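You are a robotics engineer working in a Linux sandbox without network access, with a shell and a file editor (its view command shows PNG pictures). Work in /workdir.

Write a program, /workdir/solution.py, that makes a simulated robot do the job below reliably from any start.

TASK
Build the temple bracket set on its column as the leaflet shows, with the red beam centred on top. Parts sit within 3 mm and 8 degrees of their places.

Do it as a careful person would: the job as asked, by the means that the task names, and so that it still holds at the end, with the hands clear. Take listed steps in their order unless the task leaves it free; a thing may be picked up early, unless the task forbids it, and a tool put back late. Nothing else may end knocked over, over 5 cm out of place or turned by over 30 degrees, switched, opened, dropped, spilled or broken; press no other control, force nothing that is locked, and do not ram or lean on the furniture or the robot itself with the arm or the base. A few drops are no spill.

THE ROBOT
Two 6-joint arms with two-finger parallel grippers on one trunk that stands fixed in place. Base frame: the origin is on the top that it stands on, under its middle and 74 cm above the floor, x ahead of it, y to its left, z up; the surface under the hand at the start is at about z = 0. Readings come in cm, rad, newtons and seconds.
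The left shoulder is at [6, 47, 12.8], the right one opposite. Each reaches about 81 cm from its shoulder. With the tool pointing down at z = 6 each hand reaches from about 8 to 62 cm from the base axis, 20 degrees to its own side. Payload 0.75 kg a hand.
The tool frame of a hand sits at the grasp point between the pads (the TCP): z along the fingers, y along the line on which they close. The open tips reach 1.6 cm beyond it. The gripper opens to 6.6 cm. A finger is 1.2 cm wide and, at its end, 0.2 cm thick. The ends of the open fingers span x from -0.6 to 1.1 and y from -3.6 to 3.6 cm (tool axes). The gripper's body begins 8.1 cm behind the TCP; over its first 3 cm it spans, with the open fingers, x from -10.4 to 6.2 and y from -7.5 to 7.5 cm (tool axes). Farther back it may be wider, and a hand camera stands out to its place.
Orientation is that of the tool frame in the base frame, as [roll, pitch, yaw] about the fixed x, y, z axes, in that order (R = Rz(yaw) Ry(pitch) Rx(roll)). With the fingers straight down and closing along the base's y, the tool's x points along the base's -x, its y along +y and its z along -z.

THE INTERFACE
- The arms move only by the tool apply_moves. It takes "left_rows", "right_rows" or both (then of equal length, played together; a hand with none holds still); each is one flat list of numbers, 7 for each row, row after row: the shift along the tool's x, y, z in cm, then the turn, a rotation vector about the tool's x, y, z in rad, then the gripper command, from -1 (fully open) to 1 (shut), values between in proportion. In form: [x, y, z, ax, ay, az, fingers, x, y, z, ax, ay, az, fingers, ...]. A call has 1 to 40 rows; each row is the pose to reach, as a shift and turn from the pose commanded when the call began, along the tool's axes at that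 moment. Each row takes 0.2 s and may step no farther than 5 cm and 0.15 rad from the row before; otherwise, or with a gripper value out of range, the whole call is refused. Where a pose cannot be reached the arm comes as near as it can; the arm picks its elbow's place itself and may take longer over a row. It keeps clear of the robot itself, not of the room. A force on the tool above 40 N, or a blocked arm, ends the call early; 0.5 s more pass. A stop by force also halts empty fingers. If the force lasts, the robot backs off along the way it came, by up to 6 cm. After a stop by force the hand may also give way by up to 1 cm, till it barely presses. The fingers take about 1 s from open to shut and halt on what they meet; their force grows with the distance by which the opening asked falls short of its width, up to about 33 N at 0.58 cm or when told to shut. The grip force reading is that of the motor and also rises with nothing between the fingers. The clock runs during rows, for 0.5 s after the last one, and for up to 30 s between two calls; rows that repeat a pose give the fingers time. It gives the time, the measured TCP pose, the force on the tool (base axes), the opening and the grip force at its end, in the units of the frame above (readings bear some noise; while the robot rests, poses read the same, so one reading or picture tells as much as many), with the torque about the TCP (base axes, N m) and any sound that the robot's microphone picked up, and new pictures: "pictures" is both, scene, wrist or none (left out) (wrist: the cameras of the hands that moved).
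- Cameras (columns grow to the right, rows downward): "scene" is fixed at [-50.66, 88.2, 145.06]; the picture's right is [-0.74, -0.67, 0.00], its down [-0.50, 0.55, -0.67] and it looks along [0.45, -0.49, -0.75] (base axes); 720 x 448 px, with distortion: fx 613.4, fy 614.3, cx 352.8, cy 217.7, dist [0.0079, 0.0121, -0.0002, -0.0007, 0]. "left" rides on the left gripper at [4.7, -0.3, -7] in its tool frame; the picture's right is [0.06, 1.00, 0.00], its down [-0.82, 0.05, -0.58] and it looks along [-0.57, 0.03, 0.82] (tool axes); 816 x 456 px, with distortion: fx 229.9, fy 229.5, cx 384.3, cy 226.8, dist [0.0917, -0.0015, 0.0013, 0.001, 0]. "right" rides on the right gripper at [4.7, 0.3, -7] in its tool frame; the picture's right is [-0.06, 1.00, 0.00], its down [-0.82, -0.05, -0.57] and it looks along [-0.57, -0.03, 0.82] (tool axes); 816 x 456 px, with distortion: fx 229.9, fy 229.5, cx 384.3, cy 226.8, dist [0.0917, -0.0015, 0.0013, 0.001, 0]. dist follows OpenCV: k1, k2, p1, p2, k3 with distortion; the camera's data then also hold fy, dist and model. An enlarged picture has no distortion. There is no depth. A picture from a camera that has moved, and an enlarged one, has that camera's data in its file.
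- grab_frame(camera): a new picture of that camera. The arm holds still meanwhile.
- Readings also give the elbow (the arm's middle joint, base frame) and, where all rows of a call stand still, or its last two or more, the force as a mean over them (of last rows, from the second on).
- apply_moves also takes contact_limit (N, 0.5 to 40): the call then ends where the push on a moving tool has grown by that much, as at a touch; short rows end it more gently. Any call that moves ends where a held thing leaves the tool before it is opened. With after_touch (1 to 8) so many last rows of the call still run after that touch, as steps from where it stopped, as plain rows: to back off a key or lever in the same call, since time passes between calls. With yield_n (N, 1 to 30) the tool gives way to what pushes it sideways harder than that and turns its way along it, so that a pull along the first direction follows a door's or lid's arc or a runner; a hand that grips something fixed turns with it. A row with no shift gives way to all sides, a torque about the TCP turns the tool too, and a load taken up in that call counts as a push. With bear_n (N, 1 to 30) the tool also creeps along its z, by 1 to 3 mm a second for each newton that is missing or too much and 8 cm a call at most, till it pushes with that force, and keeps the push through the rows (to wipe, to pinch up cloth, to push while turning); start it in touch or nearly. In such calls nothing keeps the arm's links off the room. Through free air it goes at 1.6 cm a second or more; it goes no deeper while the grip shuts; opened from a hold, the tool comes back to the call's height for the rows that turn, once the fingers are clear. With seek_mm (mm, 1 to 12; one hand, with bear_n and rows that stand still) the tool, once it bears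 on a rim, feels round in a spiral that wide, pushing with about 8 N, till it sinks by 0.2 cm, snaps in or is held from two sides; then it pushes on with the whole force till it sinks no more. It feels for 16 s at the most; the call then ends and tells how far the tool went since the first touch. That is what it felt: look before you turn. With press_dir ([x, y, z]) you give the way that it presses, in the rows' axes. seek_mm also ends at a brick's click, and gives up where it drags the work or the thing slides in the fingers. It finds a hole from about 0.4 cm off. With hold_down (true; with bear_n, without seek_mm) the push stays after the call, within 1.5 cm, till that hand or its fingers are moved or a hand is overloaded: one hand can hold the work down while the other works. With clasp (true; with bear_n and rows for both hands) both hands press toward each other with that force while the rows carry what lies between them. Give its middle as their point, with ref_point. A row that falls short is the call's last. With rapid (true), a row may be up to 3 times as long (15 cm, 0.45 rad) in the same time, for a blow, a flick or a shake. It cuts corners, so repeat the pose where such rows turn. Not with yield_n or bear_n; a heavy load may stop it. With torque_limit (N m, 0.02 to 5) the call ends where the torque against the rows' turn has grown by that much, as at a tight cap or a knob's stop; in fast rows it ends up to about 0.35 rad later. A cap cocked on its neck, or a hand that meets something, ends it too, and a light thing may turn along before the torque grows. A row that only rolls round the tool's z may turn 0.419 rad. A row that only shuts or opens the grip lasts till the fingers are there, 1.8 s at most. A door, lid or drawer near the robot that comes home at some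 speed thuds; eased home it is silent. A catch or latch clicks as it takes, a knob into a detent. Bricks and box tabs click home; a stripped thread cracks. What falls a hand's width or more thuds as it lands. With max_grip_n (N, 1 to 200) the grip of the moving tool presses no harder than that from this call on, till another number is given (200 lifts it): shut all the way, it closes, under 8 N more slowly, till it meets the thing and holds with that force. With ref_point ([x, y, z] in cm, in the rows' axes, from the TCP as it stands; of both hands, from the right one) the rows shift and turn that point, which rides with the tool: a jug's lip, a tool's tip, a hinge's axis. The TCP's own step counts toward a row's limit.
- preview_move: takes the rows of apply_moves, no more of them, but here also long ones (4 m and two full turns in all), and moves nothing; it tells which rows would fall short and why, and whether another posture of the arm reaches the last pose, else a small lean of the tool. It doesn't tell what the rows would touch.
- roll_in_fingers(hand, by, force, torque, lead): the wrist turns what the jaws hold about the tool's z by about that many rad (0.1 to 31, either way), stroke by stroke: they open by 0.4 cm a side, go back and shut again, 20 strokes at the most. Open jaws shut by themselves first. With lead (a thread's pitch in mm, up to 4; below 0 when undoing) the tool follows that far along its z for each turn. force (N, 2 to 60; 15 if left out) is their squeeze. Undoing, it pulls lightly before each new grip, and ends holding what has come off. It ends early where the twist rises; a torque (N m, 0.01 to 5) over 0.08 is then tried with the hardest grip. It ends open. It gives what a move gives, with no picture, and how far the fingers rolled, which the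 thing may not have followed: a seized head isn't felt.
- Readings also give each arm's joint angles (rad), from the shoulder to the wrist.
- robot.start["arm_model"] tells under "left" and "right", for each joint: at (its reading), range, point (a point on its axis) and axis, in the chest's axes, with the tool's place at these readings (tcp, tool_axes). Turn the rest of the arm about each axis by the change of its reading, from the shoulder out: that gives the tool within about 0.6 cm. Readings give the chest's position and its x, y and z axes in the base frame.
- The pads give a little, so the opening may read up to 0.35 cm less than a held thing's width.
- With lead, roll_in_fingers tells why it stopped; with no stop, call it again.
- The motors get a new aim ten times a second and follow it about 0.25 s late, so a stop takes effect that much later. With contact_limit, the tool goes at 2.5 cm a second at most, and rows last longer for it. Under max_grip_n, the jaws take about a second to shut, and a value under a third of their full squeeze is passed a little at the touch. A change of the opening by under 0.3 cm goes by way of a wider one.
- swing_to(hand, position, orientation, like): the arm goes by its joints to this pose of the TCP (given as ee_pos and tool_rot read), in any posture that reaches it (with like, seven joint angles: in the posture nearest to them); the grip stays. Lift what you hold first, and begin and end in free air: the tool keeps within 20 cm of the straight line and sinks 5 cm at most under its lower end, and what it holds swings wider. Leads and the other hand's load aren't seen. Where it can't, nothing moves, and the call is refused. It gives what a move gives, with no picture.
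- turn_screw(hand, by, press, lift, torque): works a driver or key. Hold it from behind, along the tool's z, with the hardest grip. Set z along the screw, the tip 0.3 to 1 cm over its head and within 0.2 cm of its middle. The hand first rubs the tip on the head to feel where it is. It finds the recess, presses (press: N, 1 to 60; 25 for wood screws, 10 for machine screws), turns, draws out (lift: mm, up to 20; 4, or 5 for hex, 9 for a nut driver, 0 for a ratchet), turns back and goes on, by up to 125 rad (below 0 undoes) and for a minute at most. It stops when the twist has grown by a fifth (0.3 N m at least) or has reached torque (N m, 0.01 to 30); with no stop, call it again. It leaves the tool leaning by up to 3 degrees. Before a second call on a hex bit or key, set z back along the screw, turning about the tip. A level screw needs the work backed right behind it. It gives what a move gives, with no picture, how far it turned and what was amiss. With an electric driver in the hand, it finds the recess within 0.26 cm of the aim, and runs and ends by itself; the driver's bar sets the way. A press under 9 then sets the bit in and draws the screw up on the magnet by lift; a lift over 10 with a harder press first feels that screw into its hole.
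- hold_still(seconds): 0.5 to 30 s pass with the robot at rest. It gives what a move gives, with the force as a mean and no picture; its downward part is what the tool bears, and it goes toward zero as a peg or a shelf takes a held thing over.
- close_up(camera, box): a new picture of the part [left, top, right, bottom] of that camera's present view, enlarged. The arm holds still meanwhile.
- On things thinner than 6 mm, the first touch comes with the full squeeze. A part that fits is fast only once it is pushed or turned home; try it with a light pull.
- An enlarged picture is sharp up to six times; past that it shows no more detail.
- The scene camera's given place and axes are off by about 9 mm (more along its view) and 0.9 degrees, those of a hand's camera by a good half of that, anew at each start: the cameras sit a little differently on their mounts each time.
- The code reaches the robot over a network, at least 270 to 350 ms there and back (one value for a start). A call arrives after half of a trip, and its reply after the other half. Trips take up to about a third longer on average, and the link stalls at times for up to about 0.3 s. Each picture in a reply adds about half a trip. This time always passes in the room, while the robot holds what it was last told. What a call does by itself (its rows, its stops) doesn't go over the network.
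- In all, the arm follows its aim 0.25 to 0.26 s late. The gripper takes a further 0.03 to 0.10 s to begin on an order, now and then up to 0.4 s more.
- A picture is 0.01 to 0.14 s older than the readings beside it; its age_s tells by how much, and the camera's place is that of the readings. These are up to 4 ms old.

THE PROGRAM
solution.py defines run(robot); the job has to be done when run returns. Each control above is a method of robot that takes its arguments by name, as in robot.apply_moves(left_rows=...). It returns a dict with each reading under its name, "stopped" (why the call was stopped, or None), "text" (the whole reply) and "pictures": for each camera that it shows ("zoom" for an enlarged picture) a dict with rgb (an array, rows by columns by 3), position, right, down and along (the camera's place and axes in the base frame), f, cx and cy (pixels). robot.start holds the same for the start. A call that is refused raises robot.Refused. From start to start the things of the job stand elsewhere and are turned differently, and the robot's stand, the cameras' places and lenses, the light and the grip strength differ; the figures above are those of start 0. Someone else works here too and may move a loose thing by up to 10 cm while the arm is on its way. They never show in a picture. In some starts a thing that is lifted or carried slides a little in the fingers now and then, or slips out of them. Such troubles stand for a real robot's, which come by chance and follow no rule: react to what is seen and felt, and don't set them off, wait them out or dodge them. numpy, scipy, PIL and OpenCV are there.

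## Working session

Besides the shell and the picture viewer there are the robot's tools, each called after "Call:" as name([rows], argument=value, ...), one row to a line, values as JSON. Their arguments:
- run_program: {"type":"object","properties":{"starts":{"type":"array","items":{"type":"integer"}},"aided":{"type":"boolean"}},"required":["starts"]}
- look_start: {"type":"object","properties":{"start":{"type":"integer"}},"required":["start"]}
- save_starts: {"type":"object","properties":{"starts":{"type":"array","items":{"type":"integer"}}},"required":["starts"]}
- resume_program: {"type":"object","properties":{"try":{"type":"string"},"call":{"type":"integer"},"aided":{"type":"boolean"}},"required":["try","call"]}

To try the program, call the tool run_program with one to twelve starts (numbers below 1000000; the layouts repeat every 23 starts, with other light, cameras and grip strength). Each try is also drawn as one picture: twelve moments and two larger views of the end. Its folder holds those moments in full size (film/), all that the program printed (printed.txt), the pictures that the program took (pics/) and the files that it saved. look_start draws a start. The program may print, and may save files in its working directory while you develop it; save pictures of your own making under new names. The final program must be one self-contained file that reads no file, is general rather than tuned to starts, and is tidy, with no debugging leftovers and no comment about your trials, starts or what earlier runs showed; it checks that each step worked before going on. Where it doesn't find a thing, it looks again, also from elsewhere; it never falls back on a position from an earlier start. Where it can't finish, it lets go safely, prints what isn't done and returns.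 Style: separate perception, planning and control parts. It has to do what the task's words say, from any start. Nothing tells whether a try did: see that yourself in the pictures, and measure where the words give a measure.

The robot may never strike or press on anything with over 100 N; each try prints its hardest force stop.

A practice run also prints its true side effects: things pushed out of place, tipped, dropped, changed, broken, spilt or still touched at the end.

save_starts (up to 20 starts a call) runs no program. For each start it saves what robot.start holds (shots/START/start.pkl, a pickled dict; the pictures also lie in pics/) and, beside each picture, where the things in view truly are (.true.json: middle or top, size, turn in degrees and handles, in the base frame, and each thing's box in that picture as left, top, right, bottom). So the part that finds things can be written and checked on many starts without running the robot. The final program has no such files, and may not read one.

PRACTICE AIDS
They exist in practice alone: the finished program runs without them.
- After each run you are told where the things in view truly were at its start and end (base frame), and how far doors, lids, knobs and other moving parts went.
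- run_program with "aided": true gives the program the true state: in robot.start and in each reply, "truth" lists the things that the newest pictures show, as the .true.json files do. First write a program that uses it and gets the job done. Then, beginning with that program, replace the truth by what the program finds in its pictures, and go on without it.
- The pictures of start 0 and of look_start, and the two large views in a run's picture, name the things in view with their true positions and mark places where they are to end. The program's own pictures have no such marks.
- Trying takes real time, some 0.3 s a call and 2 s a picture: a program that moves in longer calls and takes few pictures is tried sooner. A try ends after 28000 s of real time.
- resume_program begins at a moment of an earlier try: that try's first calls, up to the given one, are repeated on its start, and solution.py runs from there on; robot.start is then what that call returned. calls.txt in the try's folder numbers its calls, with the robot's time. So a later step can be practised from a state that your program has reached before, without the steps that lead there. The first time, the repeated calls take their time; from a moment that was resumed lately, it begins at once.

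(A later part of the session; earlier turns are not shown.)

View /workdir/runs/048_start260/film.png

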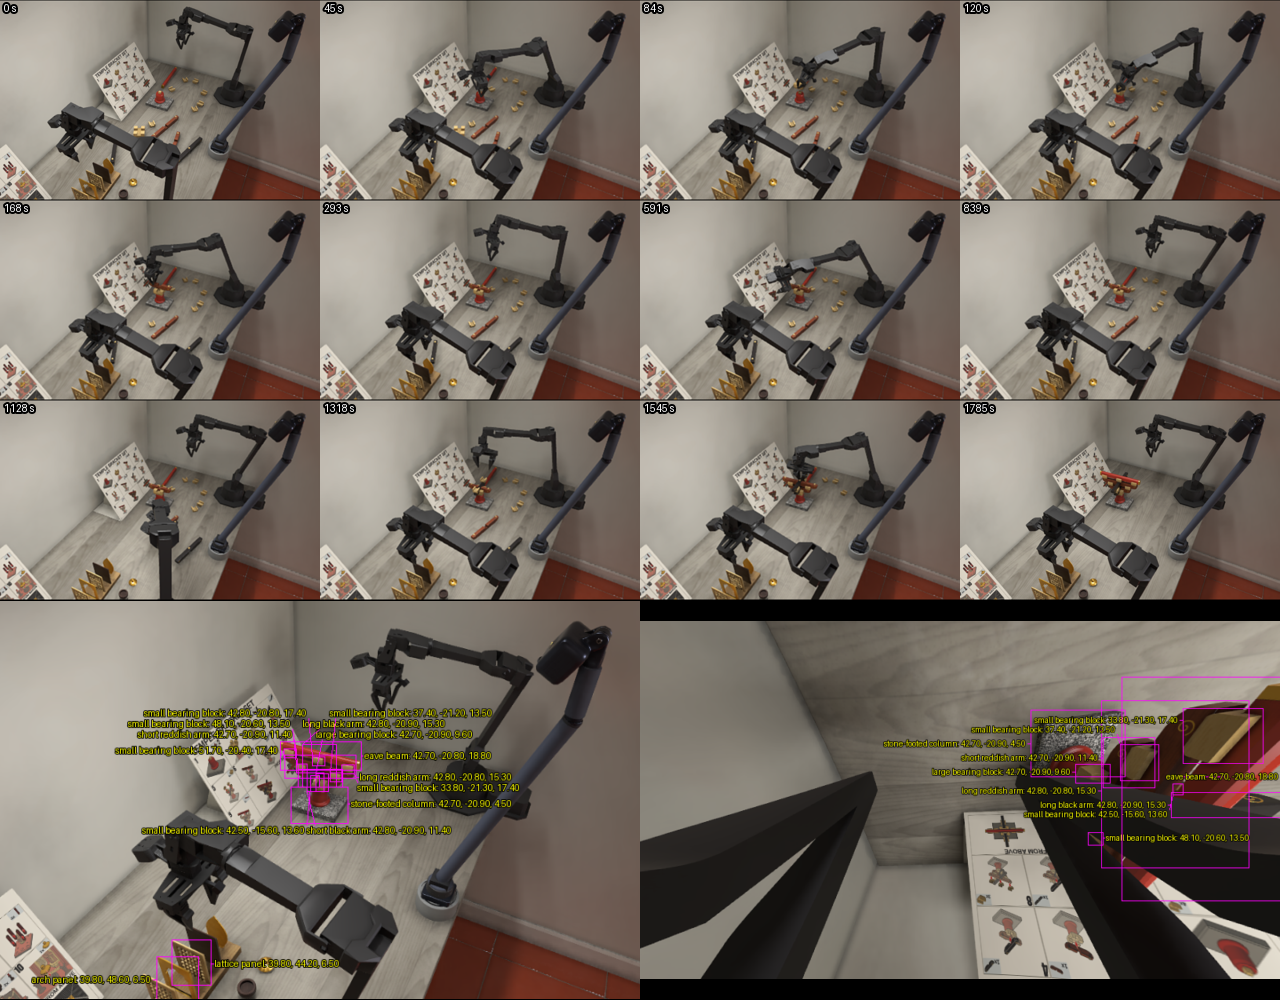

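View /workdir/runs/048_start258/film.png

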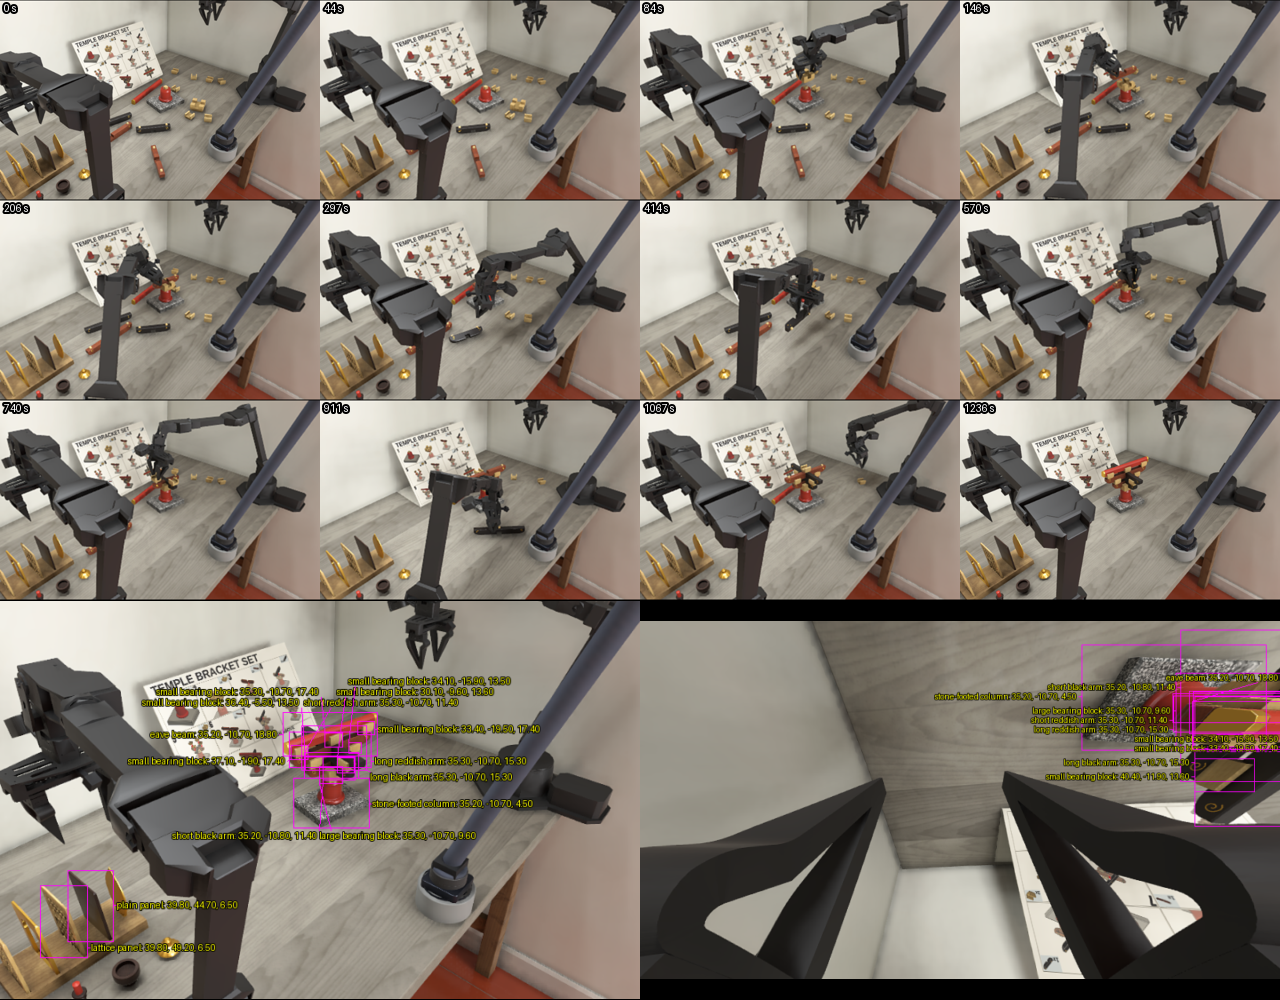

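```bash
cd /workdir && awk '{d=$2-p; p=$2; if($1>=130 && $1<=400) printf "%s:%s:%s(%.0f) ", $1,$2,substr($4,1,5),d}' runs/048_start260/calls.txt | fold -w 4000; echo; ls runs/048_start260/pics | wc -l; ls runs/048_start260/pics | grep -v json | sed -n '60,260p' | tr '\n' ' '; cat show.py
```

```text
130:179.9:swing(1) 131:180.3:close(0) 132:180.8:close(0) 133:182.2:swing(1) 134:182.6:close(0) 135:183.1:close(0) 136:185.5:apply(2) 137:186.9:apply(1) 138:188.4:apply(2) 139:188.7:close(0) 140:189.3:close(1) 141:189.9:close(1) 142:190.8:close(1) 143:193.5:apply(3) 144:193.9:close(0) 145:196.8:close(3) 146:200.6:close(4) 147:203.6:close(3) 148:212.6:apply(9) 149:212.9:close(0) 150:215.5:close(3) 151:216.1:close(1) 152:247.7:apply(32) 153:248.0:close(0) 154:249.8:close(2) 155:250.5:close(1) 156:253.7:apply(3) 157:257.2:apply(4) 158:257.5:close(0) 159:259.3:close(2) 160:259.9:close(1) 161:292.9:apply(33) 162:293.2:close(0) 163:295.8:close(3) 164:296.7:close(1) 165:328.7:apply(32) 166:329.0:close(0) 167:332.5:close(4) 168:333.0:close(0) 169:365.6:apply(33) 170:368.3:apply(3) 171:368.7:close(0) 172:376.3:apply(8) 173:376.6:close(0) 174:379.3:close(3) 175:380.0:close(1) 176:413.2:apply(33) 177:413.5:close(0) 178:418.1:apply(5) 179:421.4:apply(3) 180:421.7:close(0) 181:424.1:close(2) 182:424.7:close(1) 183:455.2:close(30) 184:458.3:apply(3) 185:458.7:close(0) 186:459.9:close(1) 187:463.6:apply(4) 188:463.9:close(0) 189:466.4:close(2) 190:469.7:close(3) 191:472.6:close(3) 192:483.3:apply(11) 193:483.6:close(0) 194:485.4:close(2) 195:486.0:close(1) 196:519.0:apply(33) 197:519.3:close(0) 198:521.3:close(2) 199:522.3:close(1) 200:554.3:apply(32) 201:554.6:close(0) 202:557.0:close(2) 203:557.7:close(1) 204:590.8:apply(33) 205:591.1:close(0) 206:593.0:close(2) 207:593.6:close(1) 208:627.5:apply(34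) 209:627.8:close(0) 210:629.9:close(2) 211:630.5:close(1) 212:662.3:apply(32) 213:662.6:close(0) 214:665.4:close(3) 215:665.9:close(0) 216:698.5:apply(33) 217:701.2:apply(3) 218:701.6:close(0) 219:708.3:apply(7) 220:710.8:apply(2) 221:711.1:close(0) 222:714.0:close(3) 223:714.5:close(0) 224:747.2:apply(33) 225:749.3:apply(2) 226:749.7:close(0) 227:754.0:apply(4) 228:756.3:apply(2) 229:756.6:close(0) 230:759.0:close(2) 231:759.5:close(0) 232:792.0:apply(32) 233:795.3:apply(3) 234:795.6:close(0) 235:800.7:apply(5) 236:803.0:apply(2) 237:803.4:close(0) 238:805.5:close(2) 239:806.1:close(1) 240:838.5:apply(32) 241:841.6:apply(3) 242:841.9:close(0) 243:847.9:apply(6) 244:851.1:apply(3) 245:851.5:close(0) 246:853.6:close(2) 247:854.2:close(1) 248:887.2:apply(33) 249:887.5:close(0) 250:892.5:apply(5) 251:892.8:close(0) 252:894.8:close(2) 253:895.3:close(0) 254:927.8:apply(32) 255:928.1:close(0) 256:934.2:apply(6) 257:934.6:close(0) 258:936.7:close(2) 259:937.3:close(1) 260:970.5:apply(33) 261:970.8:close(0) 262:977.0:apply(6) 263:977.3:close(0) 264:979.2:close(2) 265:979.9:close(1) 266:1011.9:apply(32) 267:1012.2:close(0) 268:1016.1:apply(4) 269:1019.4:apply(3) 270:1019.8:close(0) 271:1021.2:close(1) 272:1021.8:close(1) 273:1055.2:apply(33) 274:1057.4:apply(2) 275:1057.7:close(0) 276:1060.5:apply(3) 277:1060.8:close(0) 278:1062.3:close(2) 279:1064.6:apply(2) 280:1064.9:close(0) 281:1067.2:close(2) 282:1069.9:close(3) 283:1072.1:close(2) 284:1079.6:apply(8) 285:1079.9:close(0) 286:1082.9:apply(3) 287:1083.2:close(0) 288:1087.8:apply(5) 289:1088.2:close(0) 290:1091.2:apply(3) 291:1091.5:close(0) 292:1095.8:apply(4) 293:1096.1:close(0) 294:1099.4:apply(3) 295:1101.5:apply(2) 296:1101.8:close(0) 297:1103.5:close(2) 298:1106.5:apply(3) 299:1106.8:close(0) 300:1109.2:apply(2) 301:1111.1:apply(2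) 302:1111.4:close(0) 303:1112.7:swing(1) 304:1113.8:swing(1) 305:1114.9:swing(1) 306:1116.0:swing(1) 307:1116.3:close(0) 308:1117.5:swing(1) 309:1118.6:swing(1) 310:1119.8:apply(1) 311:1121.3:apply(2) 312:1122.7:apply(1) 313:1123.1:close(0) 314:1128.0:apply(5) 315:1128.3:close(0) 316:1130.0:apply(2) 317:1131.8:apply(2) 318:1133.0:apply(1) 319:1134.7:apply(2) 320:1136.3:apply(2) 321:1136.7:close(0) 322:1140.1:apply(3) 323:1143.9:apply(4) 324:1144.2:close(0) 325:1147.5:apply(3) 326:1149.1:apply(2) 327:1149.4:close(0) 328:1150.7:swing(1) 329:1151.8:swing(1) 330:1152.9:swing(1) 331:1154.0:swing(1) 332:1154.3:close(0) 333:1155.6:swing(1) 334:1156.7:swing(1) 335:1158.1:appl
y(1) 336:1159.6:apply(2) 337:1161.2:apply(2) 338:1161.5:close(0) 339:1164.2:apply(3) 340:1164.6:close(0) 341:1165.1:close(0) 342:1167.2:apply(2) 343:1167.5:close(0) 344:1168.0:close(0) 345:1169.4:swing(1) 346:1170.5:swing(1) 347:1171.5:swing(1) 348:1172.6:swing(1) 349:1172.9:close(0) 350:1173.5:close(1) 351:1174.8:swing(1) 352:1175.9:swing(1) 353:1177.0:swing(1) 354:1178.0:swing(1) 355:1178.4:close(0) 356:1178.9:close(0) 357:1180.3:swing(1) 358:1181.4:swing(1) 359:1182.4:swing(1) 360:1183.5:swing(1) 361:1183.8:close(0) 362:1184.4:close(1) 363:1185.7:swing(1) 364:1186.8:swing(1) 365:1187.9:swing(1) 366:1188.2:close(0) 367:1188.8:close(1) 368:1190.2:swing(1) 369:1191.2:swing(1) 370:1192.2:swing(1) 371:1192.6:close(0) 372:1193.1:close(0) 373:1194.5:swing(1) 374:1195.6:swing(1) 375:1195.9:close(0) 376:1196.9:close(1) 377:1198.3:swing(1) 378:1199.3:swing(1) 379:1200.4:swing(1) 380:1201.4:swing(1) 381:1202.5:swing(1) 382:1203.5:swing(1) 383:1203.8:close(0) 384:1204.4:close(1) 385:1205.8:swing(1) 386:1206.8:swing(1) 387:1207.1:close(0) 388:1207.7:close(1) 389:1209.1:swing(1) 390:1210.2:swing(1) 391:1211.2:swing(1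) 392:1211.5:close(0) 393:1212.1:close(1) 394:1213.4:swing(1) 395:1214.5:swing(1) 396:1215.5:swing(1) 397:1216.7:swing(1) 398:1217.7:swing(1) 399:1218.0:close(0) 400:1218.6:close(1) 
814
160_zoom.png 165_zoom.png 166_zoom.png 167_zoom.png 168_zoom.png 170_zoom.png 171_zoom.png 173_zoom.png 174_zoom.png 177_zoom.png 178_zoom.png 179_zoom.png 182_zoom.png 183_zoom.png 184_zoom.png 187_zoom.png 188_zoom.png 189_zoom.png 192_zoom.png 193_zoom.png 194_zoom.png 197_zoom.png 198_zoom.png 199_zoom.png 203_zoom.png 205_zoom.png 206_zoom.png 207_zoom.png 210_zoom.png 213_zoom.png 214_zoom.png 215_zoom.png 216_zoom.png 219_zoom.png 220_zoom.png 222_zoom.png 223_zoom.png 224_zoom.png 225_zoom.png 228_zoom.png 229_zoom.png 230_zoom.png 233_zoom.png 234_zoom.png 235_zoom.png 238_zoom.png 239_zoom.png 240_zoom.png 243_zoom.png 244_zoom.png 245_zoom.png 248_zoom.png 249_zoom.png 250_zoom.png 253_zoom.png 254_zoom.png 255_zoom.png 259_zoom.png 262_zoom.png 263_zoom.png 264_zoom.png 268_zoom.png 271_zoom.png 272_zoom.png 273_zoom.png 277_zoom.png 280_zoom.png 281_zoom.png 282_zoom.png 286_zoom.png 289_zoom.png 290_zoom.png 291_zoom.png 294_zoom.png 296_zoom.png 297_zoom.png 298_zoom.png 300_zoom.png 303_zoom.png 304_zoom.png 305_zoom.png 307_zoom.png 309_zoom.png 310_zoom.png 311_zoom.png 314_zoom.png 317_zoom.png 318_zoom.png 319_zoom.png 322_zoom.png 324_zoom.png 325_zoom.png 327_zoom.png 328_zoom.png 330_zoom.png 331_zoom.png 333_zoom.png 335_zoom.png 337_zoom.png 339_zoom.png 341_zoom.png 344_zoom.png 345_zoom.png 347_zoom.png 350_zoom.png 355_zoom.png 361_zoom.png 364_zoom.png 370_zoom.png 373_zoom.png 376_zoom.png 381_zoom.png 387_zoom.png 389_zoom.png 390_zoom.png 392_zoom.png 393_zoom.png 398_zoom.png 399_zoom.png 404_zoom.png 405_zoom.png 410_zoom.png 411_zoom.png 416_zoom.png 417_zoom.png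 421_zoom.png 422_zoom.png 425_zoom.png 426_zoom.png 433_zoom.png 434_zoom.png 437_zoom.png 438_zoom.png 442_zoom.png 443_zoom.png 449_zoom.png 450_zoom.png 454_zoom.png 455_zoom.png 457_zoom.png 458_zoom.png 460_zoom.png 461_zoom.png 465_zoom.png 466_zoom.png 467_zoom.png 469_zoom.png 472_zoom.png 477_zoom.png 484_zoom.png 486_zoom.png 487_zoom.png 489_zoom.png 490_zoom.png 493_zoom.png 494_zoom.png 499_zoom.png 500_zoom.png 502_zoom.png 503_zoom.png 507_zoom.png 508_zoom.png 509_zoom.png 511_zoom.png 514_zoom.png 519_zoom.png 525_zoom.png 527_zoom.png 528_zoom.png 530_zoom.png 531_zoom.png 536_zoom.png 537_zoom.png 541_zoom.png 542_zoom.png 547_zoom.png 548_zoom.png 549_zoom.png 551_zoom.png 554_zoom.png 560_zoom.png 566_zoom.png 568_zoom.png 569_zoom.png 571_zoom.png 572_zoom.png 577_zoom.png 578_zoom.png 580_zoom.png 581_zoom.png 585_zoom.png 586_zoom.png 587_zoom.png 589_zoom.png 592_zoom.png 598_zoom.png 604_zoom.png 607_zoom.png 608_zoom.png 610_zoom.png 611_zoom.png """show.py run [cols width] items: N = fit after, -N = fit before, fN = find, pN = picture"""
from dev import *
R=Run(sys.argv[1]);ims=[]
for x in sys.argv[4:]:
    n=len(ims)
    if x[0]=='f': a,k,r=R.find(int(x[1:]));ims.append(draw(a[0],distinct(dict(r),.55)))
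    elif x[0]=='p': ims.append(cv2.imread(R.files[int(x[1:])]))
    else:
        a,k=R.fit(abs(int(x)),x[0]!='-');ims+=[draw(p,a[1],a[3] if len(a)>3 else (),spacing=6) for p in a[0]]
    for im in ims[n:]: cv2.putText(im,x,(4,22),0,.8,(0,255,255),2)
mont(ims,'v/a.png',int(sys.argv[2]),int(sys.argv[3]) or None)
```

```bash
cd /workdir && cat src/i_watch.py
```

```text
# ======================================================================
# Perception: keeping track of the bench
# ======================================================================

NEEDED = {kind: sum(step.kind is kind for step in STEPS) for kind in KINDS}
BENCH_LOW, BENCH_HIGH = np.array([0.0, -84.0]), np.array([76.0, 42.0])
FAR_BENCH = cuboid((20, 75), (-90, 30), [0])

# Likely errors along and about a part's own axes.
UNKNOWN_SEAT = np.array([0.25, 0.12, 0.45, 0.04, 0.06, 0.05])
SIDE_VIEW = np.array([0.6, 0.6, 0.3, 0.012, 0.012, 0.05])
TILTED = np.array([0.2, 0.2, 0.2, 0.03, 0.03, 0.02])
ASKEW = np.array([0.4, 0.4, 0.4, 0.15, 0.1, 0.1])
ASTRAY = np.array([0.6, 0.6, 0.3, 0.02, 0.02, 0.02])

# How far a held part is likely to shift about the pads, and how far it may slip, in the tool's axes.
IN_GRIP = np.array([0.06, 0.04, 0.05, 0.012, 0.025, 0.012])
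SLIPPED = np.array([0.5, 0.1, 0.4, 0.03, 0.15, 0.04])


def play_of(kind):
    """How far a part can shift once it is built in."""
    if kind is LARGE_BLOCK:
        return np.array([0.03, 0.03, 0.01, 0.006, 0.006, 0.02])
    if kind is SMALL_BLOCK:
        return np.array([0.03, 0.03, 0.015, 0.006, 0.006, 0.04])
    return np.array([0.08, 0.04, 0.015, 0.008, 0.008, 0.012])


class Bench:
    """What stands where, as the cameras show it."""

    def __init__(self, robot, arms):
        self.robot, self.arms = robot, arms
        lens = robot.start["pictures"]["scene"]
        self.scene = Body(None, camera_pose(lens))
        self.scene_view = Picture(lens, self.scene)
        self.loose, self.room = [], []
        self.seated = {}  # the parts that are built in, by the numbers of their steps
        self.rechecked = set()  # those of them that have had a closer look
        self.glimpsed = {}  # parts that may be there, each with how sure it is
        self.left_end = 10.0
        self.side_camera = None  # the scene camera, swinging about the column
        self.side_view = None  # its latest picture

    @property
    def built(self):
        return [self.seated[number] for number in sorted(self.seated)]

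    def steps_left(self):
        return [step for number, step in enumerate(STEPS) if number not in self.seated]

    def bears_others(self, number):
        return any(number in (STEPS[other].base, *STEPS[other].across) for other in self.seated)

    def fixed(self):
        """What must not be touched. Left of the kit, the bench is taken to be full of other things."""
        self.left_end = max([self.left_end] + [part.corners[:, 1].max() for part in self.loose])
        return [TABLE, MAST, *BASES, Body(CLUTTER, pose((0, self.left_end, 0))), *self.room, *self.built]

    def unbuilt(self):
        return [kind for kind in KINDS if any(step.kind is kind for step in self.steps_left())]

    def missing(self):
        present = [part.kind for part in self.loose + self.built + [arm.held for arm in self.arms if arm.held]]
        return [kind for kind in KINDS for _ in range(present.count(kind), NEEDED[kind])]

    def vacant(self, part):
        """Whether a part could lie there: on the bench, short of its cluttered end, and not in another one."""
        on_bench = (BENCH_LOW - 3 < part.middle[:2]).all() and (part.middle[:2] < BENCH_HIGH - 5).all()
        return on_bench and not any(overlap(part, other) for other in self.loose + self.built)

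    def suspects(self):
        """Glimpses that may be missing parts, the likeliest first."""
        missing = self.missing()
        return distinct({part: sureness for part, sureness in self.glimpsed.items()
                         if part.kind in missing and self.vacant(part)}, 0.18)

    def scene_picture(self, points, camera=None):
        pixels = np.clip(self.scene_view.project(np.array(points)), 0, self.scene_view.size)
        return enlarged(self.robot, "scene", camera or self.scene, [*pixels.min(0), *pixels.max(0)])

    def robot_bodies(self):
        return [MAST, *BASES, *(body for arm in self.arms for body in arm.bodies())]

    def survey(self):
        """Looks the bench over with the scene camera."""
        self.glimpsed = {}
        covers = self.robot_bodies() + self.built + self.room[:1]
        for first in np.linspace(BENCH_LOW[1], BENCH_HIGH[1] - 42, 4):
            picture = self.scene_picture(cuboid((BENCH_LOW[0], BENCH_HIGH[0]), (first, first + 42), [0]))
            low, high = (BENCH_LOW[0] - 4, first - 8), (BENCH_HIGH[0], first + 50)
            self.glimpsed |= find_parts(picture, self.unbuilt(), low, high, covers=covers)

    def adopt(self, part):
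        may_have_fallen = self.built and part.middle[1] < self.left_end + 4
        if part.kind in self.missing() and self.vacant(part) and (may_have_fallen or not fallen(part.pose)):
            self.loose.append(part)

    def forget(self, part):
        if part in self.loose:
            self.loose.remove(part)

    def measure_leaflet(self):
        """Finds the leaflet and the wall behind it. The wall to the right is taken to be near for the time being."""
        leaflet = find_leaflet(self.scene_picture(FAR_BENCH))
        self.room = [leaflet, Body(WALL, pose((leaflet.pose[0, 3] + LEAFLET_DEPTH, 0, 0))), side_wall(NEAREST_WALL)]

    def right_end(self):
        return min([0.0] + [part.corners[:, 1].min() for part in self.loose])

    def measure_wall(self):
        nearest = min(NEAREST_WALL, self.right_end() - 1.5)
        self.room[2] = find_wall(self.scene_picture(FAR_BENCH), nearest, self.robot_bodies())

    def wall_too_near(self):
        return self.right_end() < self.room[2].pose[1, 3] - 1

    def recentre(self, arm):
        """Shifts all that the scene camera has placed so that it agrees with an arm's readings."""
        shift = -arm.error[:3] * (1, 1, 0)
        for body in {self.scene, arm.tool, *self.loose, *self.glimpsed, *self.room[:2]}:
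            body.local = shifted(body.local, shift)
        arm.errors_seen.clear()
        arm.confirm()

    def calibrate(self, arm, share):
        """Finds where the hand's camera sits, from the outline of the fingers."""
        sigma = np.array([0.3, 0.3, 0.5, 0.005, 0.005, 0.005])
        matches = best_fit([arm.look(0.2, 0.75)], arm.fingers, {arm.camera: sigma}, tries=120, enough=1)
        return all(match.holds(share) for match in matches.values())

    def scan(self, arm, centre, radius, sought=None):
        """Looks for parts around a place with a hand's camera. Those that lie within reach of where
        they were known to be tell where the hand is. A sought part that is not there is given up."""
        picture, covers = arm.look(0, 0.75), arm.fingers + self.built
        reach = 2.5 if arm.errors_seen else 6
        doubt = np.array([0, 0, 0.6, 0.04, 0.04, 0])
        found = find_parts(picture, self.unbuilt(), centre[:2] - radius, centre[:2] + radius, doubt, covers,
                           [sought] if sought else [])
        self.glimpsed |= {Part(part.kind, part.pose): sureness for part, sureness in found.items()}
        known = {part for part in found for old in self.loose if part.kind is old.kind and apart(part, old) < reach}
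        parts = distinct({part: sureness + 0.25 * (part in known) for part, sureness in found.items()}, 0.8)
        if parts:
            freedom = {part: in_own_axes(part.pose, SLIDE) for part in parts}
            freedom[arm.tool] = np.array([0.05, 0.05, 0.5, 0.035, 0.035, 0.005])
            matches = best_fit([picture], parts, freedom, covers, tries=4)
            parts = [part for part in parts if matches[part].holds()]
        pairs = {}
        for part, old in sorted(itertools.product(parts, self.loose), key=lambda pair: apart(*pair)):
            if part.kind is old.kind and apart(part, old) < reach and part not in pairs and old not in pairs.values():
                pairs[part] = old
        unmoved = {part: old for part, old in pairs.items() if length(turn_between(part, old)[:2]) < 0.1}
        if unmoved:
            register([arm.tool, *parts], unmoved)
            arm.confirm()
        if sought and sought not in pairs.values() and (parts or not self.sight(arm, sought, 0.8)):
            self.forget(sought)
        for part, old in pairs.items():
            if part in unmoved or old is sought:
                old.local = nearest_alike(old.kind, part.pose, old.pose)
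        for part in parts:
            self.adopt(part)
        return bool(pairs)

    def rummage(self, arm, kind, centre):
        """Looks around a point for a part that leans on others or lies on top of them."""
        picture, known = arm.look(), self.built + self.loose
        best_fit([picture], known, {arm.tool: np.maximum(arm.doubt, TILTED)}, arm.fingers)
        pictures = [picture, self.side_picture(self.built)]
        for part in distinct(find_askew(pictures, kind, centre, self.robot_bodies() + known), 0.78):
            part.askew = True
            self.adopt(part)

    def sight(self, arm, part, share=0.6):
        """Finds the hand's pose over a part that it is about to take."""
        if part.rides_on(self.built[0]):
            return self.sight_structure(arm, part, play_of(part.kind), UNKNOWN_SEAT)
        others = [other for other in self.loose if other is not part and apart(other, part) < 14]
        picture, covers = arm.look(), self.robot_bodies() + self.built
        freedom = {arm.tool: np.maximum(arm.doubt, TILTED / 2) * (2 if part.parent else 1), part: ASKEW * part.askew}
        before = {node: node.local for node in freedom}
        for widening in (1, 2):
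            best_fit([picture], [part], scaled(freedom, widening), covers, 8 * widening ** 2)
            if fit([picture], [part], scaled(freedom, 0.5), covers + others)[part].holds(share):
                arm.confirm()
                return True
            restore(before)
        return False

    def sight_held(self, arm):
        """Finds the held part's pose in the hand."""
        part = arm.held
        play, wide_play = grip_plays(part)
        return settle([arm.look()], [part], {part: play}, {part: (wide_play, [part])}, arm.fingers)[part].holds(0.5)

    def side_picture(self, bodies):
        """A picture of the structure from the scene camera, whose pose is fitted to the bodies."""
        column = self.built[0].pose
        if not self.side_camera:
            self.side_camera = Body(None, self.scene.local)
            self.side_camera.attach(Body(None, column))
        self.side_view = self.scene_picture(carry(column, round_taper([(9, 0), (13, 21)])), self.side_camera)
        pivot = self.side_camera.parent
        settle([self.side_view], bodies, {pivot: SIDE_VIEW / 6}, {pivot: (SIDE_VIEW, self.built)}, self.robot_bodies())
        return self.side_view

    def tipped_since(self, side_view, held):
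        return movement(side_view, self.side_view, self.built[2:] or self.built, self.robot_bodies() + [held]) > 0.95

    def plays(self):
        return {part: play_of(part.kind) for part in self.built[1:]}

    def sight_structure(self, arm, part, play, wide_play, free_error=None):
        """Finds the hand's pose at the structure, and that of a part on or over it, from above and from the side.

        Parts that follow the hand would pass for a change of its error, were it not held to the free error.
        """
        bodies = [*self.built, part]
        pictures = [arm.look_for(bodies)]
        freedom = {arm.tool: arm.doubt, **self.plays(), part: play}
        before = {node: node.local for node in freedom}
        for doubt in (np.maximum(arm.doubt, TILTED), ASTRAY, ASTRAY):
            matches = settle(pictures, bodies, freedom, {arm.tool: (doubt, self.built)}, arm.fingers)
            if overall([matches[old] for old in self.built]).holds(0.55):
                break
            restore(before)
        else:
            self.find_structure()
            return False
        pictures.append(self.side_picture(bodies))
        if part.kind is BEAM:  # nothing but its ends tells whether it is centred
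            pictures += arm.look_at_ends(part)
        freedom |= {self.side_camera.parent: SIDE_VIEW / 6, arm.tool: np.minimum(arm.doubt, TILTED / 3)}
        arm.tool.expected = None if free_error is None else moved(arm.reading, free_error)
        matches = settle(pictures, bodies, freedom, {part: (wide_play, [part])}, self.robot_bodies())
        arm.confirm()
        return matches[part].holds(0.5)

    def find_structure(self):
        """Finds the structure with the scene camera, in case it has been moved."""
        column, covers = self.built[0], self.robot_bodies()
        picture, before = self.scene_picture(carry(column.pose, round_taper([(19, 0), (22, 20)]))), column.local
        matches = settle([picture], self.built, {column: 2 * SLIDE}, {}, covers)
        for _ in range(150):
            if overall(matches.values()).holds(0.7, 40):
                break
            column.local = before @ upright(*RANDOM.uniform(-11, 11, 2), 0, RANDOM.normal(0, 0.3))
            fit([picture], self.built, {column: 4 * SLIDE}, covers)
            matches = fit([picture], self.built, {column: SLIDE}, covers)
        if not overall(matches.values()).holds(0.7, 40) or unlikeness(column.local, before) < 1:
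            column.local = before
        else:
            self.side_camera = None

    def in_doubt(self):
        """The steps, last first, whose parts the scene camera no longer shows in their places."""
        covers = self.robot_bodies() + self.loose + [arm.held for arm in self.arms if arm.held]
        before = {part: part.local for part in self.built}
        matches = best_fit([self.side_picture(self.built)], self.built, self.plays(), covers, 3, 0.8)
        restore(before)
        return sorted((number for number, part in self.seated.items()
                       if matches[part].fails(0.45) and part not in self.rechecked), reverse=True)

    def is_gone(self, arm, part):
        """Whether a hand's camera shows the structure without one of its parts."""
        self.rechecked.add(part)
        freedom = {arm.tool: arm.doubt, **self.plays()}
        before = {node: node.local for node in freedom}
        matches = settle([arm.look_for([part])], self.built, freedom, {arm.tool: (ASTRAY, self.built)}, arm.fingers)
        restore(before)
        return matches[part].fails(0.37) and any(match.holds(0.7, 30) for match in matches.values())


def grip_plays(part):
    """How far a held part is likely to have shifted, and how far it may have slipped."""
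    lengthwise = np.array([0.2 * (part.kind is BEAM), 0, 0, 0, 0, 0])  # its ends are out of sight when it is taken
    wedged = np.array([0, 0, 0, 0.1 * (part.kind is SMALL_BLOCK), 0, 0])
    return in_own_axes(part.local, IN_GRIP) + lengthwise, in_own_axes(part.local, SLIPPED + wedged)


def apart(first, second):
    return length((first.middle - second.middle)[:2])


def turn_between(first, second):
    return difference(second.pose, nearest_alike(first.kind, first.pose, second.pose))[3:]


def register(bodies, pairs):
    """Turns and shifts bodies together so that the new poses in the pairs agree with the old ones."""
    turns = np.array([turn_between(new, old)[2] for new, old in pairs.items()])
    turns = turns[np.abs(turns) < 0.15]
    change = upright(0, 0, 0, np.median(turns) if turns.size else 0)
    change[:2, 3] = np.median([old.middle - carry(change, new.middle) for new, old in pairs.items()], axis=0)[:2]
    for body in bodies:
        body.local = change @ body.local
```

```bash
cd /workdir && sed -n '/^class Builder/,$p' src/j_build.py
```

```text
class Builder:
    def __init__(self, robot):
        self.troubles = (Setback, robot.Refused, ValueError)  # the last from a fit or plan with nothing to go by
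        self.arms = [Arm(robot, side) for side in SIDES]
        self.bench = Bench(robot, self.arms)
        self.unsettled = None  # a part left on the structure that is not known to be in its place
        self.sought_in_vain = []  # the kinds that the last search did not find
        self.move = None  # by which the held part was taken

    # ---- getting about

    def obstacles(self, arm):
        other = next(other for other in self.arms if other is not arm)
        return self.bench.fixed() + self.bench.loose + other.bodies() + [*filter(None, (other.held, self.unsettled))]

    def park(self, *arms):
        for arm in arms:
            if unlikeness(arm.tool.pose, REST[arm.side]) > 4:
                arm.travel_to(REST[arm.side], self.obstacles(arm))

    def go(self, arm, target):
        self.park(*(other for other in self.arms if other is not arm and not other.held))
        arm.expect_error_at(target)
        arm.travel_to(within_reach(arm, target), self.obstacles(arm))

    def withdraw(self, arm, rise):
        raised, back = way_out(arm.tool.pose, rise)
        arm.slide_to(within_reach(arm, raised))
        if not arm.held:
            arm.width = FULL_OPENING
        arm.slide_to(within_reach(arm, back), 3)

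    def holder(self):
        return next((arm for arm in self.arms if arm.held), None)

    # ---- finding things

    def calibrate(self, arm):
        """Dark things behind the fingers hide their outline, so the hand moves about until it shows."""
        self.park(arm)
        for share in np.linspace(0.92, 0.7, 8):
            if self.bench.calibrate(arm, share):
                return self.park(arm)
            arm.travel_to(shifted(REST[arm.side], RANDOM.uniform((-5, -5, -2), (5, 5, 2))), self.obstacles(arm))
        raise Setback(f"the {arm.side} camera does not show the fingers clearly")

    def begin(self):
        """Finds the cameras, the room and the parts."""
        bench = self.bench
        for arm in self.arms:
            self.calibrate(arm)
        bench.loose.clear()
        bench.measure_leaflet()
        bench.survey()
        for part in distinct(bench.glimpsed, 0.65):
            bench.adopt(part)
        right = self.arms[1]  # its look also takes it out of the view of the wall
        for part in sorted(bench.loose, key=lambda part: KINDS.index(part.kind)):
            if self.look_at(part.middle, [right]) and bench.scan(right, part.middle, 20):
                bench.recentre(right)
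                break
        bench.measure_wall()
        self.search(COLUMN)
        if bench.wall_too_near():
            bench.measure_wall()
        bench.seated[0] = next(part for part in bench.loose if part.kind is COLUMN)
        bench.forget(bench.seated[0])

    def look_at(self, point, arms, sought=None):
        """Turns the camera of one of the arms on a point, if one can get there, and gives that arm."""
        covers = [part for part in self.bench.built if part is not sought]
        cost, arm, tool = viewpoint(arms, point, self.bench.fixed() + self.bench.loose, covers)
        if cost < HOPELESS and self.attempt(self.go, arm, tool):
            return arm
        return None

    def search(self, wanted):
        """Looks for missing parts with the hands' cameras: where something was glimpsed,
        then on top of the structure, then all over the bench."""
        bench, visited, lookouts = self.bench, [], list(LOOKOUTS)
        while bench.missing() and lookouts:
            suspects = [part for part in bench.suspects() if all(apart(part, other) > 3 for other in visited)]
            if suspects and len(visited) < 6 + len(LOOKOUTS) - len(lookouts):
                visited.append(suspects[0])
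                self.look_into(suspects[0])
            elif arm := self.look_at(point := lookouts.pop(0), self.arms):
                bench.scan(arm, point, 22)
        self.sought_in_vain = bench.missing()
        if not any(part.kind is wanted for part in bench.loose):
            raise Setback(f"the {wanted.name} is not to be seen")

    def look_into(self, suspect):
        bench, point = self.bench, suspect.middle + UP
        if arm := self.look_at(point, self.arms):
            bench.scan(arm, point, 18)
            if bench.built and suspect.kind in bench.missing() and bench.vacant(suspect):
                bench.rummage(arm, suspect.kind, point)

    def look_around(self, step):
        bench = self.bench
        self.park(*self.arms)
        if bench.missing() == self.sought_in_vain:  # one part may have been taken for another
            bench.loose.clear()
        bench.survey()
        on_top = bench.built[0].pose @ pose((step.place[2, 3] + step.entry + 0.5) * UP)
        bench.glimpsed[Part(step.kind, on_top)] = 0.25
        self.search(step.kind)

    # ---- handling parts

    def planner(self, step):
        return Planner(self.arms, self.bench.fixed(), self.bench.loose, step, seat_of(step, self.bench.seated))

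    def take(self, move):
        arm, part, giver = move.arm, move.part, self.holder()
        if move.cost >= HOPELESS:
            self.bench.forget(part)
            raise Setback(f"the {part.kind.name} cannot be taken")
        planned = part.pose
        arm.width = FULL_OPENING
        self.go(arm, way_out(planned @ move.tool, 2.6)[1])
        if part.parent or part.askew:
            self.require_sight(arm, part)
        else:
            self.bench.scan(arm, planned[:3, 3], 18, sought=part)
        if not part.parent and (part not in self.bench.loose or unlikeness(part.pose, planned) > 2):
            raise Setback(f"the {part.kind.name} is not where it was")
        self.straddle(move)
        self.close_on(move)
        if giver:
            giver.held = None
            giver.set_fingers(FULL_OPENING)
        self.withdraw(giver or arm, 2.6)

    def require_sight(self, arm, part):
        if not self.bench.sight(arm, part):
            self.unsettled = None
            if part.askew:
                self.bench.forget(part)
            raise Setback(f"the {part.kind.name} does not show under the hand")

    def straddle(self, move):
        """Brings the open fingers around the part, by sight. If one lands on it, they rise again."""
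        arm, part = move.arm, move.part
        arm.set_fingers(move.grasp.opening)
        for _ in range(3):
            arm.slide_to(way_out(part.pose @ move.tool, 2.8)[0], 2.5)
            self.require_sight(arm, part)
            for rise in (2.4, 0.1):
                arm.nudge(way_out(part.pose @ move.tool, rise)[0], PAD, STRADDLING, 2)
            self.require_sight(arm, part)
            if np.abs(carry(part.pose @ move.tool, PAD) - carry(arm.tool.pose, PAD)).max() < 0.5:
                return arm.nudge(part.pose @ move.tool, PAD, STRADDLING, 2)
        raise Setback(f"the hand does not get around the {part.kind.name}")

    def close_on(self, move):
        arm, part = move.arm, move.part
        seen = inverse(arm.tool.pose) @ part.pose
        arm.set_fingers(0)
        if abs(arm.opening - move.grasp.width + 0.05) > 0.35:
            arm.set_fingers(move.grasp.opening)
            raise Setback(f"the fingers did not close squarely on the {part.kind.name}")
        slip = difference(seen @ move.tool @ pose(PAD), pose(PAD)) * (1, 0, 1, 0, 1, 0)
        self.bench.forget(part)
        part.attach(arm.tool)
        part.expected = part.local = moved(pose(PAD), slip) @ pose(-PAD) @ inverse(move.grasp.tool)
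        arm.held, part.askew, self.unsettled, self.move = part, False, None, move

    def require_held(self, arm):
        if not self.bench.sight_held(arm):
            raise Setback(f"the {arm.held.kind.name} does not show in the hand")

    def let_go(self, arm):
        part, arm.held = arm.held, None
        part.attach(None)
        arm.set_fingers(arm.opening + 0.9)
        return part

    def set_down(self, arm, spot):
        part = arm.held
        costs = place_costs(arm, part.kind, spot, [arm.grasp()], self.bench.fixed() + self.bench.loose, 2)
        spot = alike_poses(part.kind, spot)[costs.argmin()]
        self.go(arm, shifted(spot, 5.5 * UP) @ inverse(part.local))
        self.bench.sight_held(arm)
        arm.slide_to(shifted(spot, 1.2 * UP) @ inverse(part.local), 2)
        arm.slide_to(shifted(spot, -0.4 * UP) @ inverse(part.local), 0.6)
        self.let_go(arm)
        part.local = spot if fallen(spot) else upright(*part.pose[:2, 3], 0, yaw_of(part.pose))
        self.bench.loose.append(part)
        self.withdraw(arm, 2.6)
        if tilt_of(spot) > 0.05:
            self.bench.scan(arm, part.middle, 12, sought=part)

    def put_aside(self, arm, step):
        self.set_down(arm, self.planner(step).spot_for_held(arm))

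    def hand_over(self, giver, step):
        """Rights a long part by passing it to the other hand."""
        frame, move = self.planner(step).handover(giver)
        if move.cost < HOPELESS:
            self.go(giver, frame @ inverse(giver.held.local))
            self.require_held(giver)
        self.take(move)

    # ---- building

    def insert(self, arm, step):
        bench = self.bench
        choice = building_costs(arm, step, seat_of(step, bench.seated), [arm.grasp()], bench.fixed(), 1).argmin()
        joining = (Lapping if step.kind.material == BLACK else Joining)(bench, arm, step, choice)
        self.go(arm, joining.above(step.entry + 3.2))
        joining.join()
        offset = joining.offset()
        part = self.unsettled = self.let_go(arm)
        part.local = joining.seat() @ upright(*offset[:2], 0, offset[5])
        part.attach(bench.seated[step.base])
        self.withdraw(arm, 2)
        self.inspect(arm, step)

    def inspect(self, arm, step):
        """Checks that the part just left on the structure sits in its place."""
        part, bench = self.unsettled, self.bench
        if not bench.sight_structure(arm, part, 2 * play_of(part.kind), UNKNOWN_SEAT):
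            self.unsettled = None
            raise Setback(f"the {part.kind.name} does not show on the structure")
        seat = seat_of(step, bench.seated)
        offset = offset_from(nearest_alike(part.kind, part.pose, seat), seat)
        if (np.abs(offset) > (0.2, 0.2, 0.25, 0.08, 0.08, 0.12)).any():
            raise Setback(f"the {part.kind.name} does not sit right")
        part.expected = part.local = inverse(part.parent.pose) @ seat @ upright(*offset[:2], 0, offset[5])
        bench.seated[STEPS.index(step)] = part
        self.unsettled = None

    def review(self, step):
        """Checks that all that was built still stands. A part that is gone has to be built in again."""
        bench = self.bench
        if len(bench.built) < 2 or self.unsettled or not bench.in_doubt():
            return
        self.park(*self.arms)
        bench.find_structure()
        for number in bench.in_doubt():
            if arm := self.holder():
                self.put_aside(arm, step)
            part = bench.seated[number]
            if (arm := self.look_at(part.middle, self.arms, part)) and bench.is_gone(arm, part):
                if bench.bears_others(number):
                    print(f"Not done: a {part.kind.name} does not show in its place under the others")
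                else:
                    print(f"Setback: a {part.kind.name} is gone from its place")
                    del bench.seated[number]

    def advance(self, step, setbacks):
        """Does the next thing that the step needs."""
        bench, arm = self.bench, self.holder()
        if step.kind is COLUMN:
            self.begin()
        elif arm:
            self.move.uses += 1
            if self.move.uses == 1 and self.move.spot is not None:
                self.set_down(arm, self.move.spot)
            elif self.move.uses <= 2 and self.move.spot is None and self.move.grasp.builds:
                self.insert(arm, step)
            elif self.move.uses <= 3 and arm.holds_sideways():
                self.hand_over(arm, step)
            else:
                self.put_aside(arm, step)
        else:
            parts = [self.unsettled] if self.unsettled else [part for part in bench.loose if part.kind is step.kind]
            if self.unsettled or (parts and bench.missing() in ([], self.sought_in_vain)):
                self.take(self.planner(step).plan(parts, 1.5 * max(setbacks - 1, 0)))
            else:
                self.look_around(step)

    def get_clear(self):
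        """After a setback: notes a part that has slipped out, and backs the hands off whatever they are near."""
        for arm in sorted(self.arms, key=lambda arm: arm.held is not None):
            if arm.held:
                arm.set_fingers(0)
                if arm.opening < min(0.6 * self.move.grasp.width, 2):
                    arm.held = None
            if clearance(carry(arm.tool.pose, arm.outline_points()), self.obstacles(arm)).min() < 1.5:
                self.withdraw(arm, 3)
            if not arm.held:
                arm.width = FULL_OPENING

    def attempt(self, action, *arguments):
        try:
            action(*arguments)
        except self.troubles as trouble:
            print(f"Setback: {trouble}")
            return False
        return True

    def give_up(self, steps):
        print("Not done: " + ", ".join(step.kind.name for step in steps))
        for _ in range(3):
            if (arm := self.holder()) and not self.attempt(self.put_aside, arm, steps[0]):
                self.attempt(self.get_clear)

    def build(self):
        actions, setbacks = Counter(), Counter()
        while steps := self.bench.steps_left():
            step = steps[0]
            actions[step] += 1
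            if actions[step] > MOST_ACTIONS or setbacks[step] >= MOST_SETBACKS:
                self.give_up(steps)
                break
            if not self.attempt(self.advance, step, setbacks[step]):
                setbacks[step] += 1
                self.attempt(self.get_clear)
            if not self.attempt(self.review, step):
                self.attempt(self.get_clear)
        for arm in self.arms:
            self.attempt(self.park, arm)


def run(robot):
    Builder(robot).build()
```

```bash
cd /workdir && ls runs/048_start260/pics | grep -v json | head -60 | tr '\n' ' '; python3 - <<'EOF'
import cv2,numpy as np,glob,json
fs=sorted(glob.glob('/workdir/runs/048_start260/pics/*.png'))
print(open(fs[5][:-4]+'.json').read()[:600])
def m(names,out,cols=4,w=400):
    ims=[]
    for n in names:
        im=cv2.imread(n);h=int(w*.6);s=min(w/im.shape[1],h/im.shape[0]);im=cv2.resize(im,None,fx=s,fy=s,interpolation=cv2.INTER_AREA)
        c=np.zeros((h,w,3),np.uint8);c[:im.shape[0],:im.shape[1]]=im[:h,:w];cv2.putText(c,n.split('/')[-1][:3],(3,18),0,.6,(0,255,255),2);ims.append(c)
    while len(ims)%cols: ims.append(ims[0]*0)
    cv2.imwrite(out,np.vstack([np.hstack(ims[i:i+cols]) for i in range(0,len(ims),cols)]))
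m(fs[3:15]+fs[60:72],'/workdir/v/a.png')
EOF
```

```text
000_left.png 000_right.png 000_scene.png 002_zoom.png 004_zoom.png 006_zoom.png 007_zoom.png 008_zoom.png 010_zoom.png 012_zoom.png 016_zoom.png 017_zoom.png 020_zoom.png 024_zoom.png 028_zoom.png 032_zoom.png 038_zoom.png 047_zoom.png 048_zoom.png 050_zoom.png 051_zoom.png 057_zoom.png 058_zoom.png 064_zoom.png 065_zoom.png 070_zoom.png 071_zoom.png 074_zoom.png 075_zoom.png 081_zoom.png 082_zoom.png 086_zoom.png 087_zoom.png 089_zoom.png 090_zoom.png 095_zoom.png 096_zoom.png 097_zoom.png 100_zoom.png 103_zoom.png 109_zoom.png 116_zoom.png 118_zoom.png 119_zoom.png 122_zoom.png 123_zoom.png 128_zoom.png 129_zoom.png 135_zoom.png 136_zoom.png 142_zoom.png 143_zoom.png 148_zoom.png 149_zoom.png 153_zoom.png 154_zoom.png 156_zoom.png 157_zoom.png 159_zoom.png 160_zoom.png {"position": [-13.83, 92.51, 103.45], "right": [-0.8865, -0.4627, 0.0], "down": [-0.2895, 0.5548, -0.78], "along": [0.3609, -0.6915, -0.6258], "f": 886.0, "cx": 398.6, "cy": 183.4, "age_s": 0.055}
```

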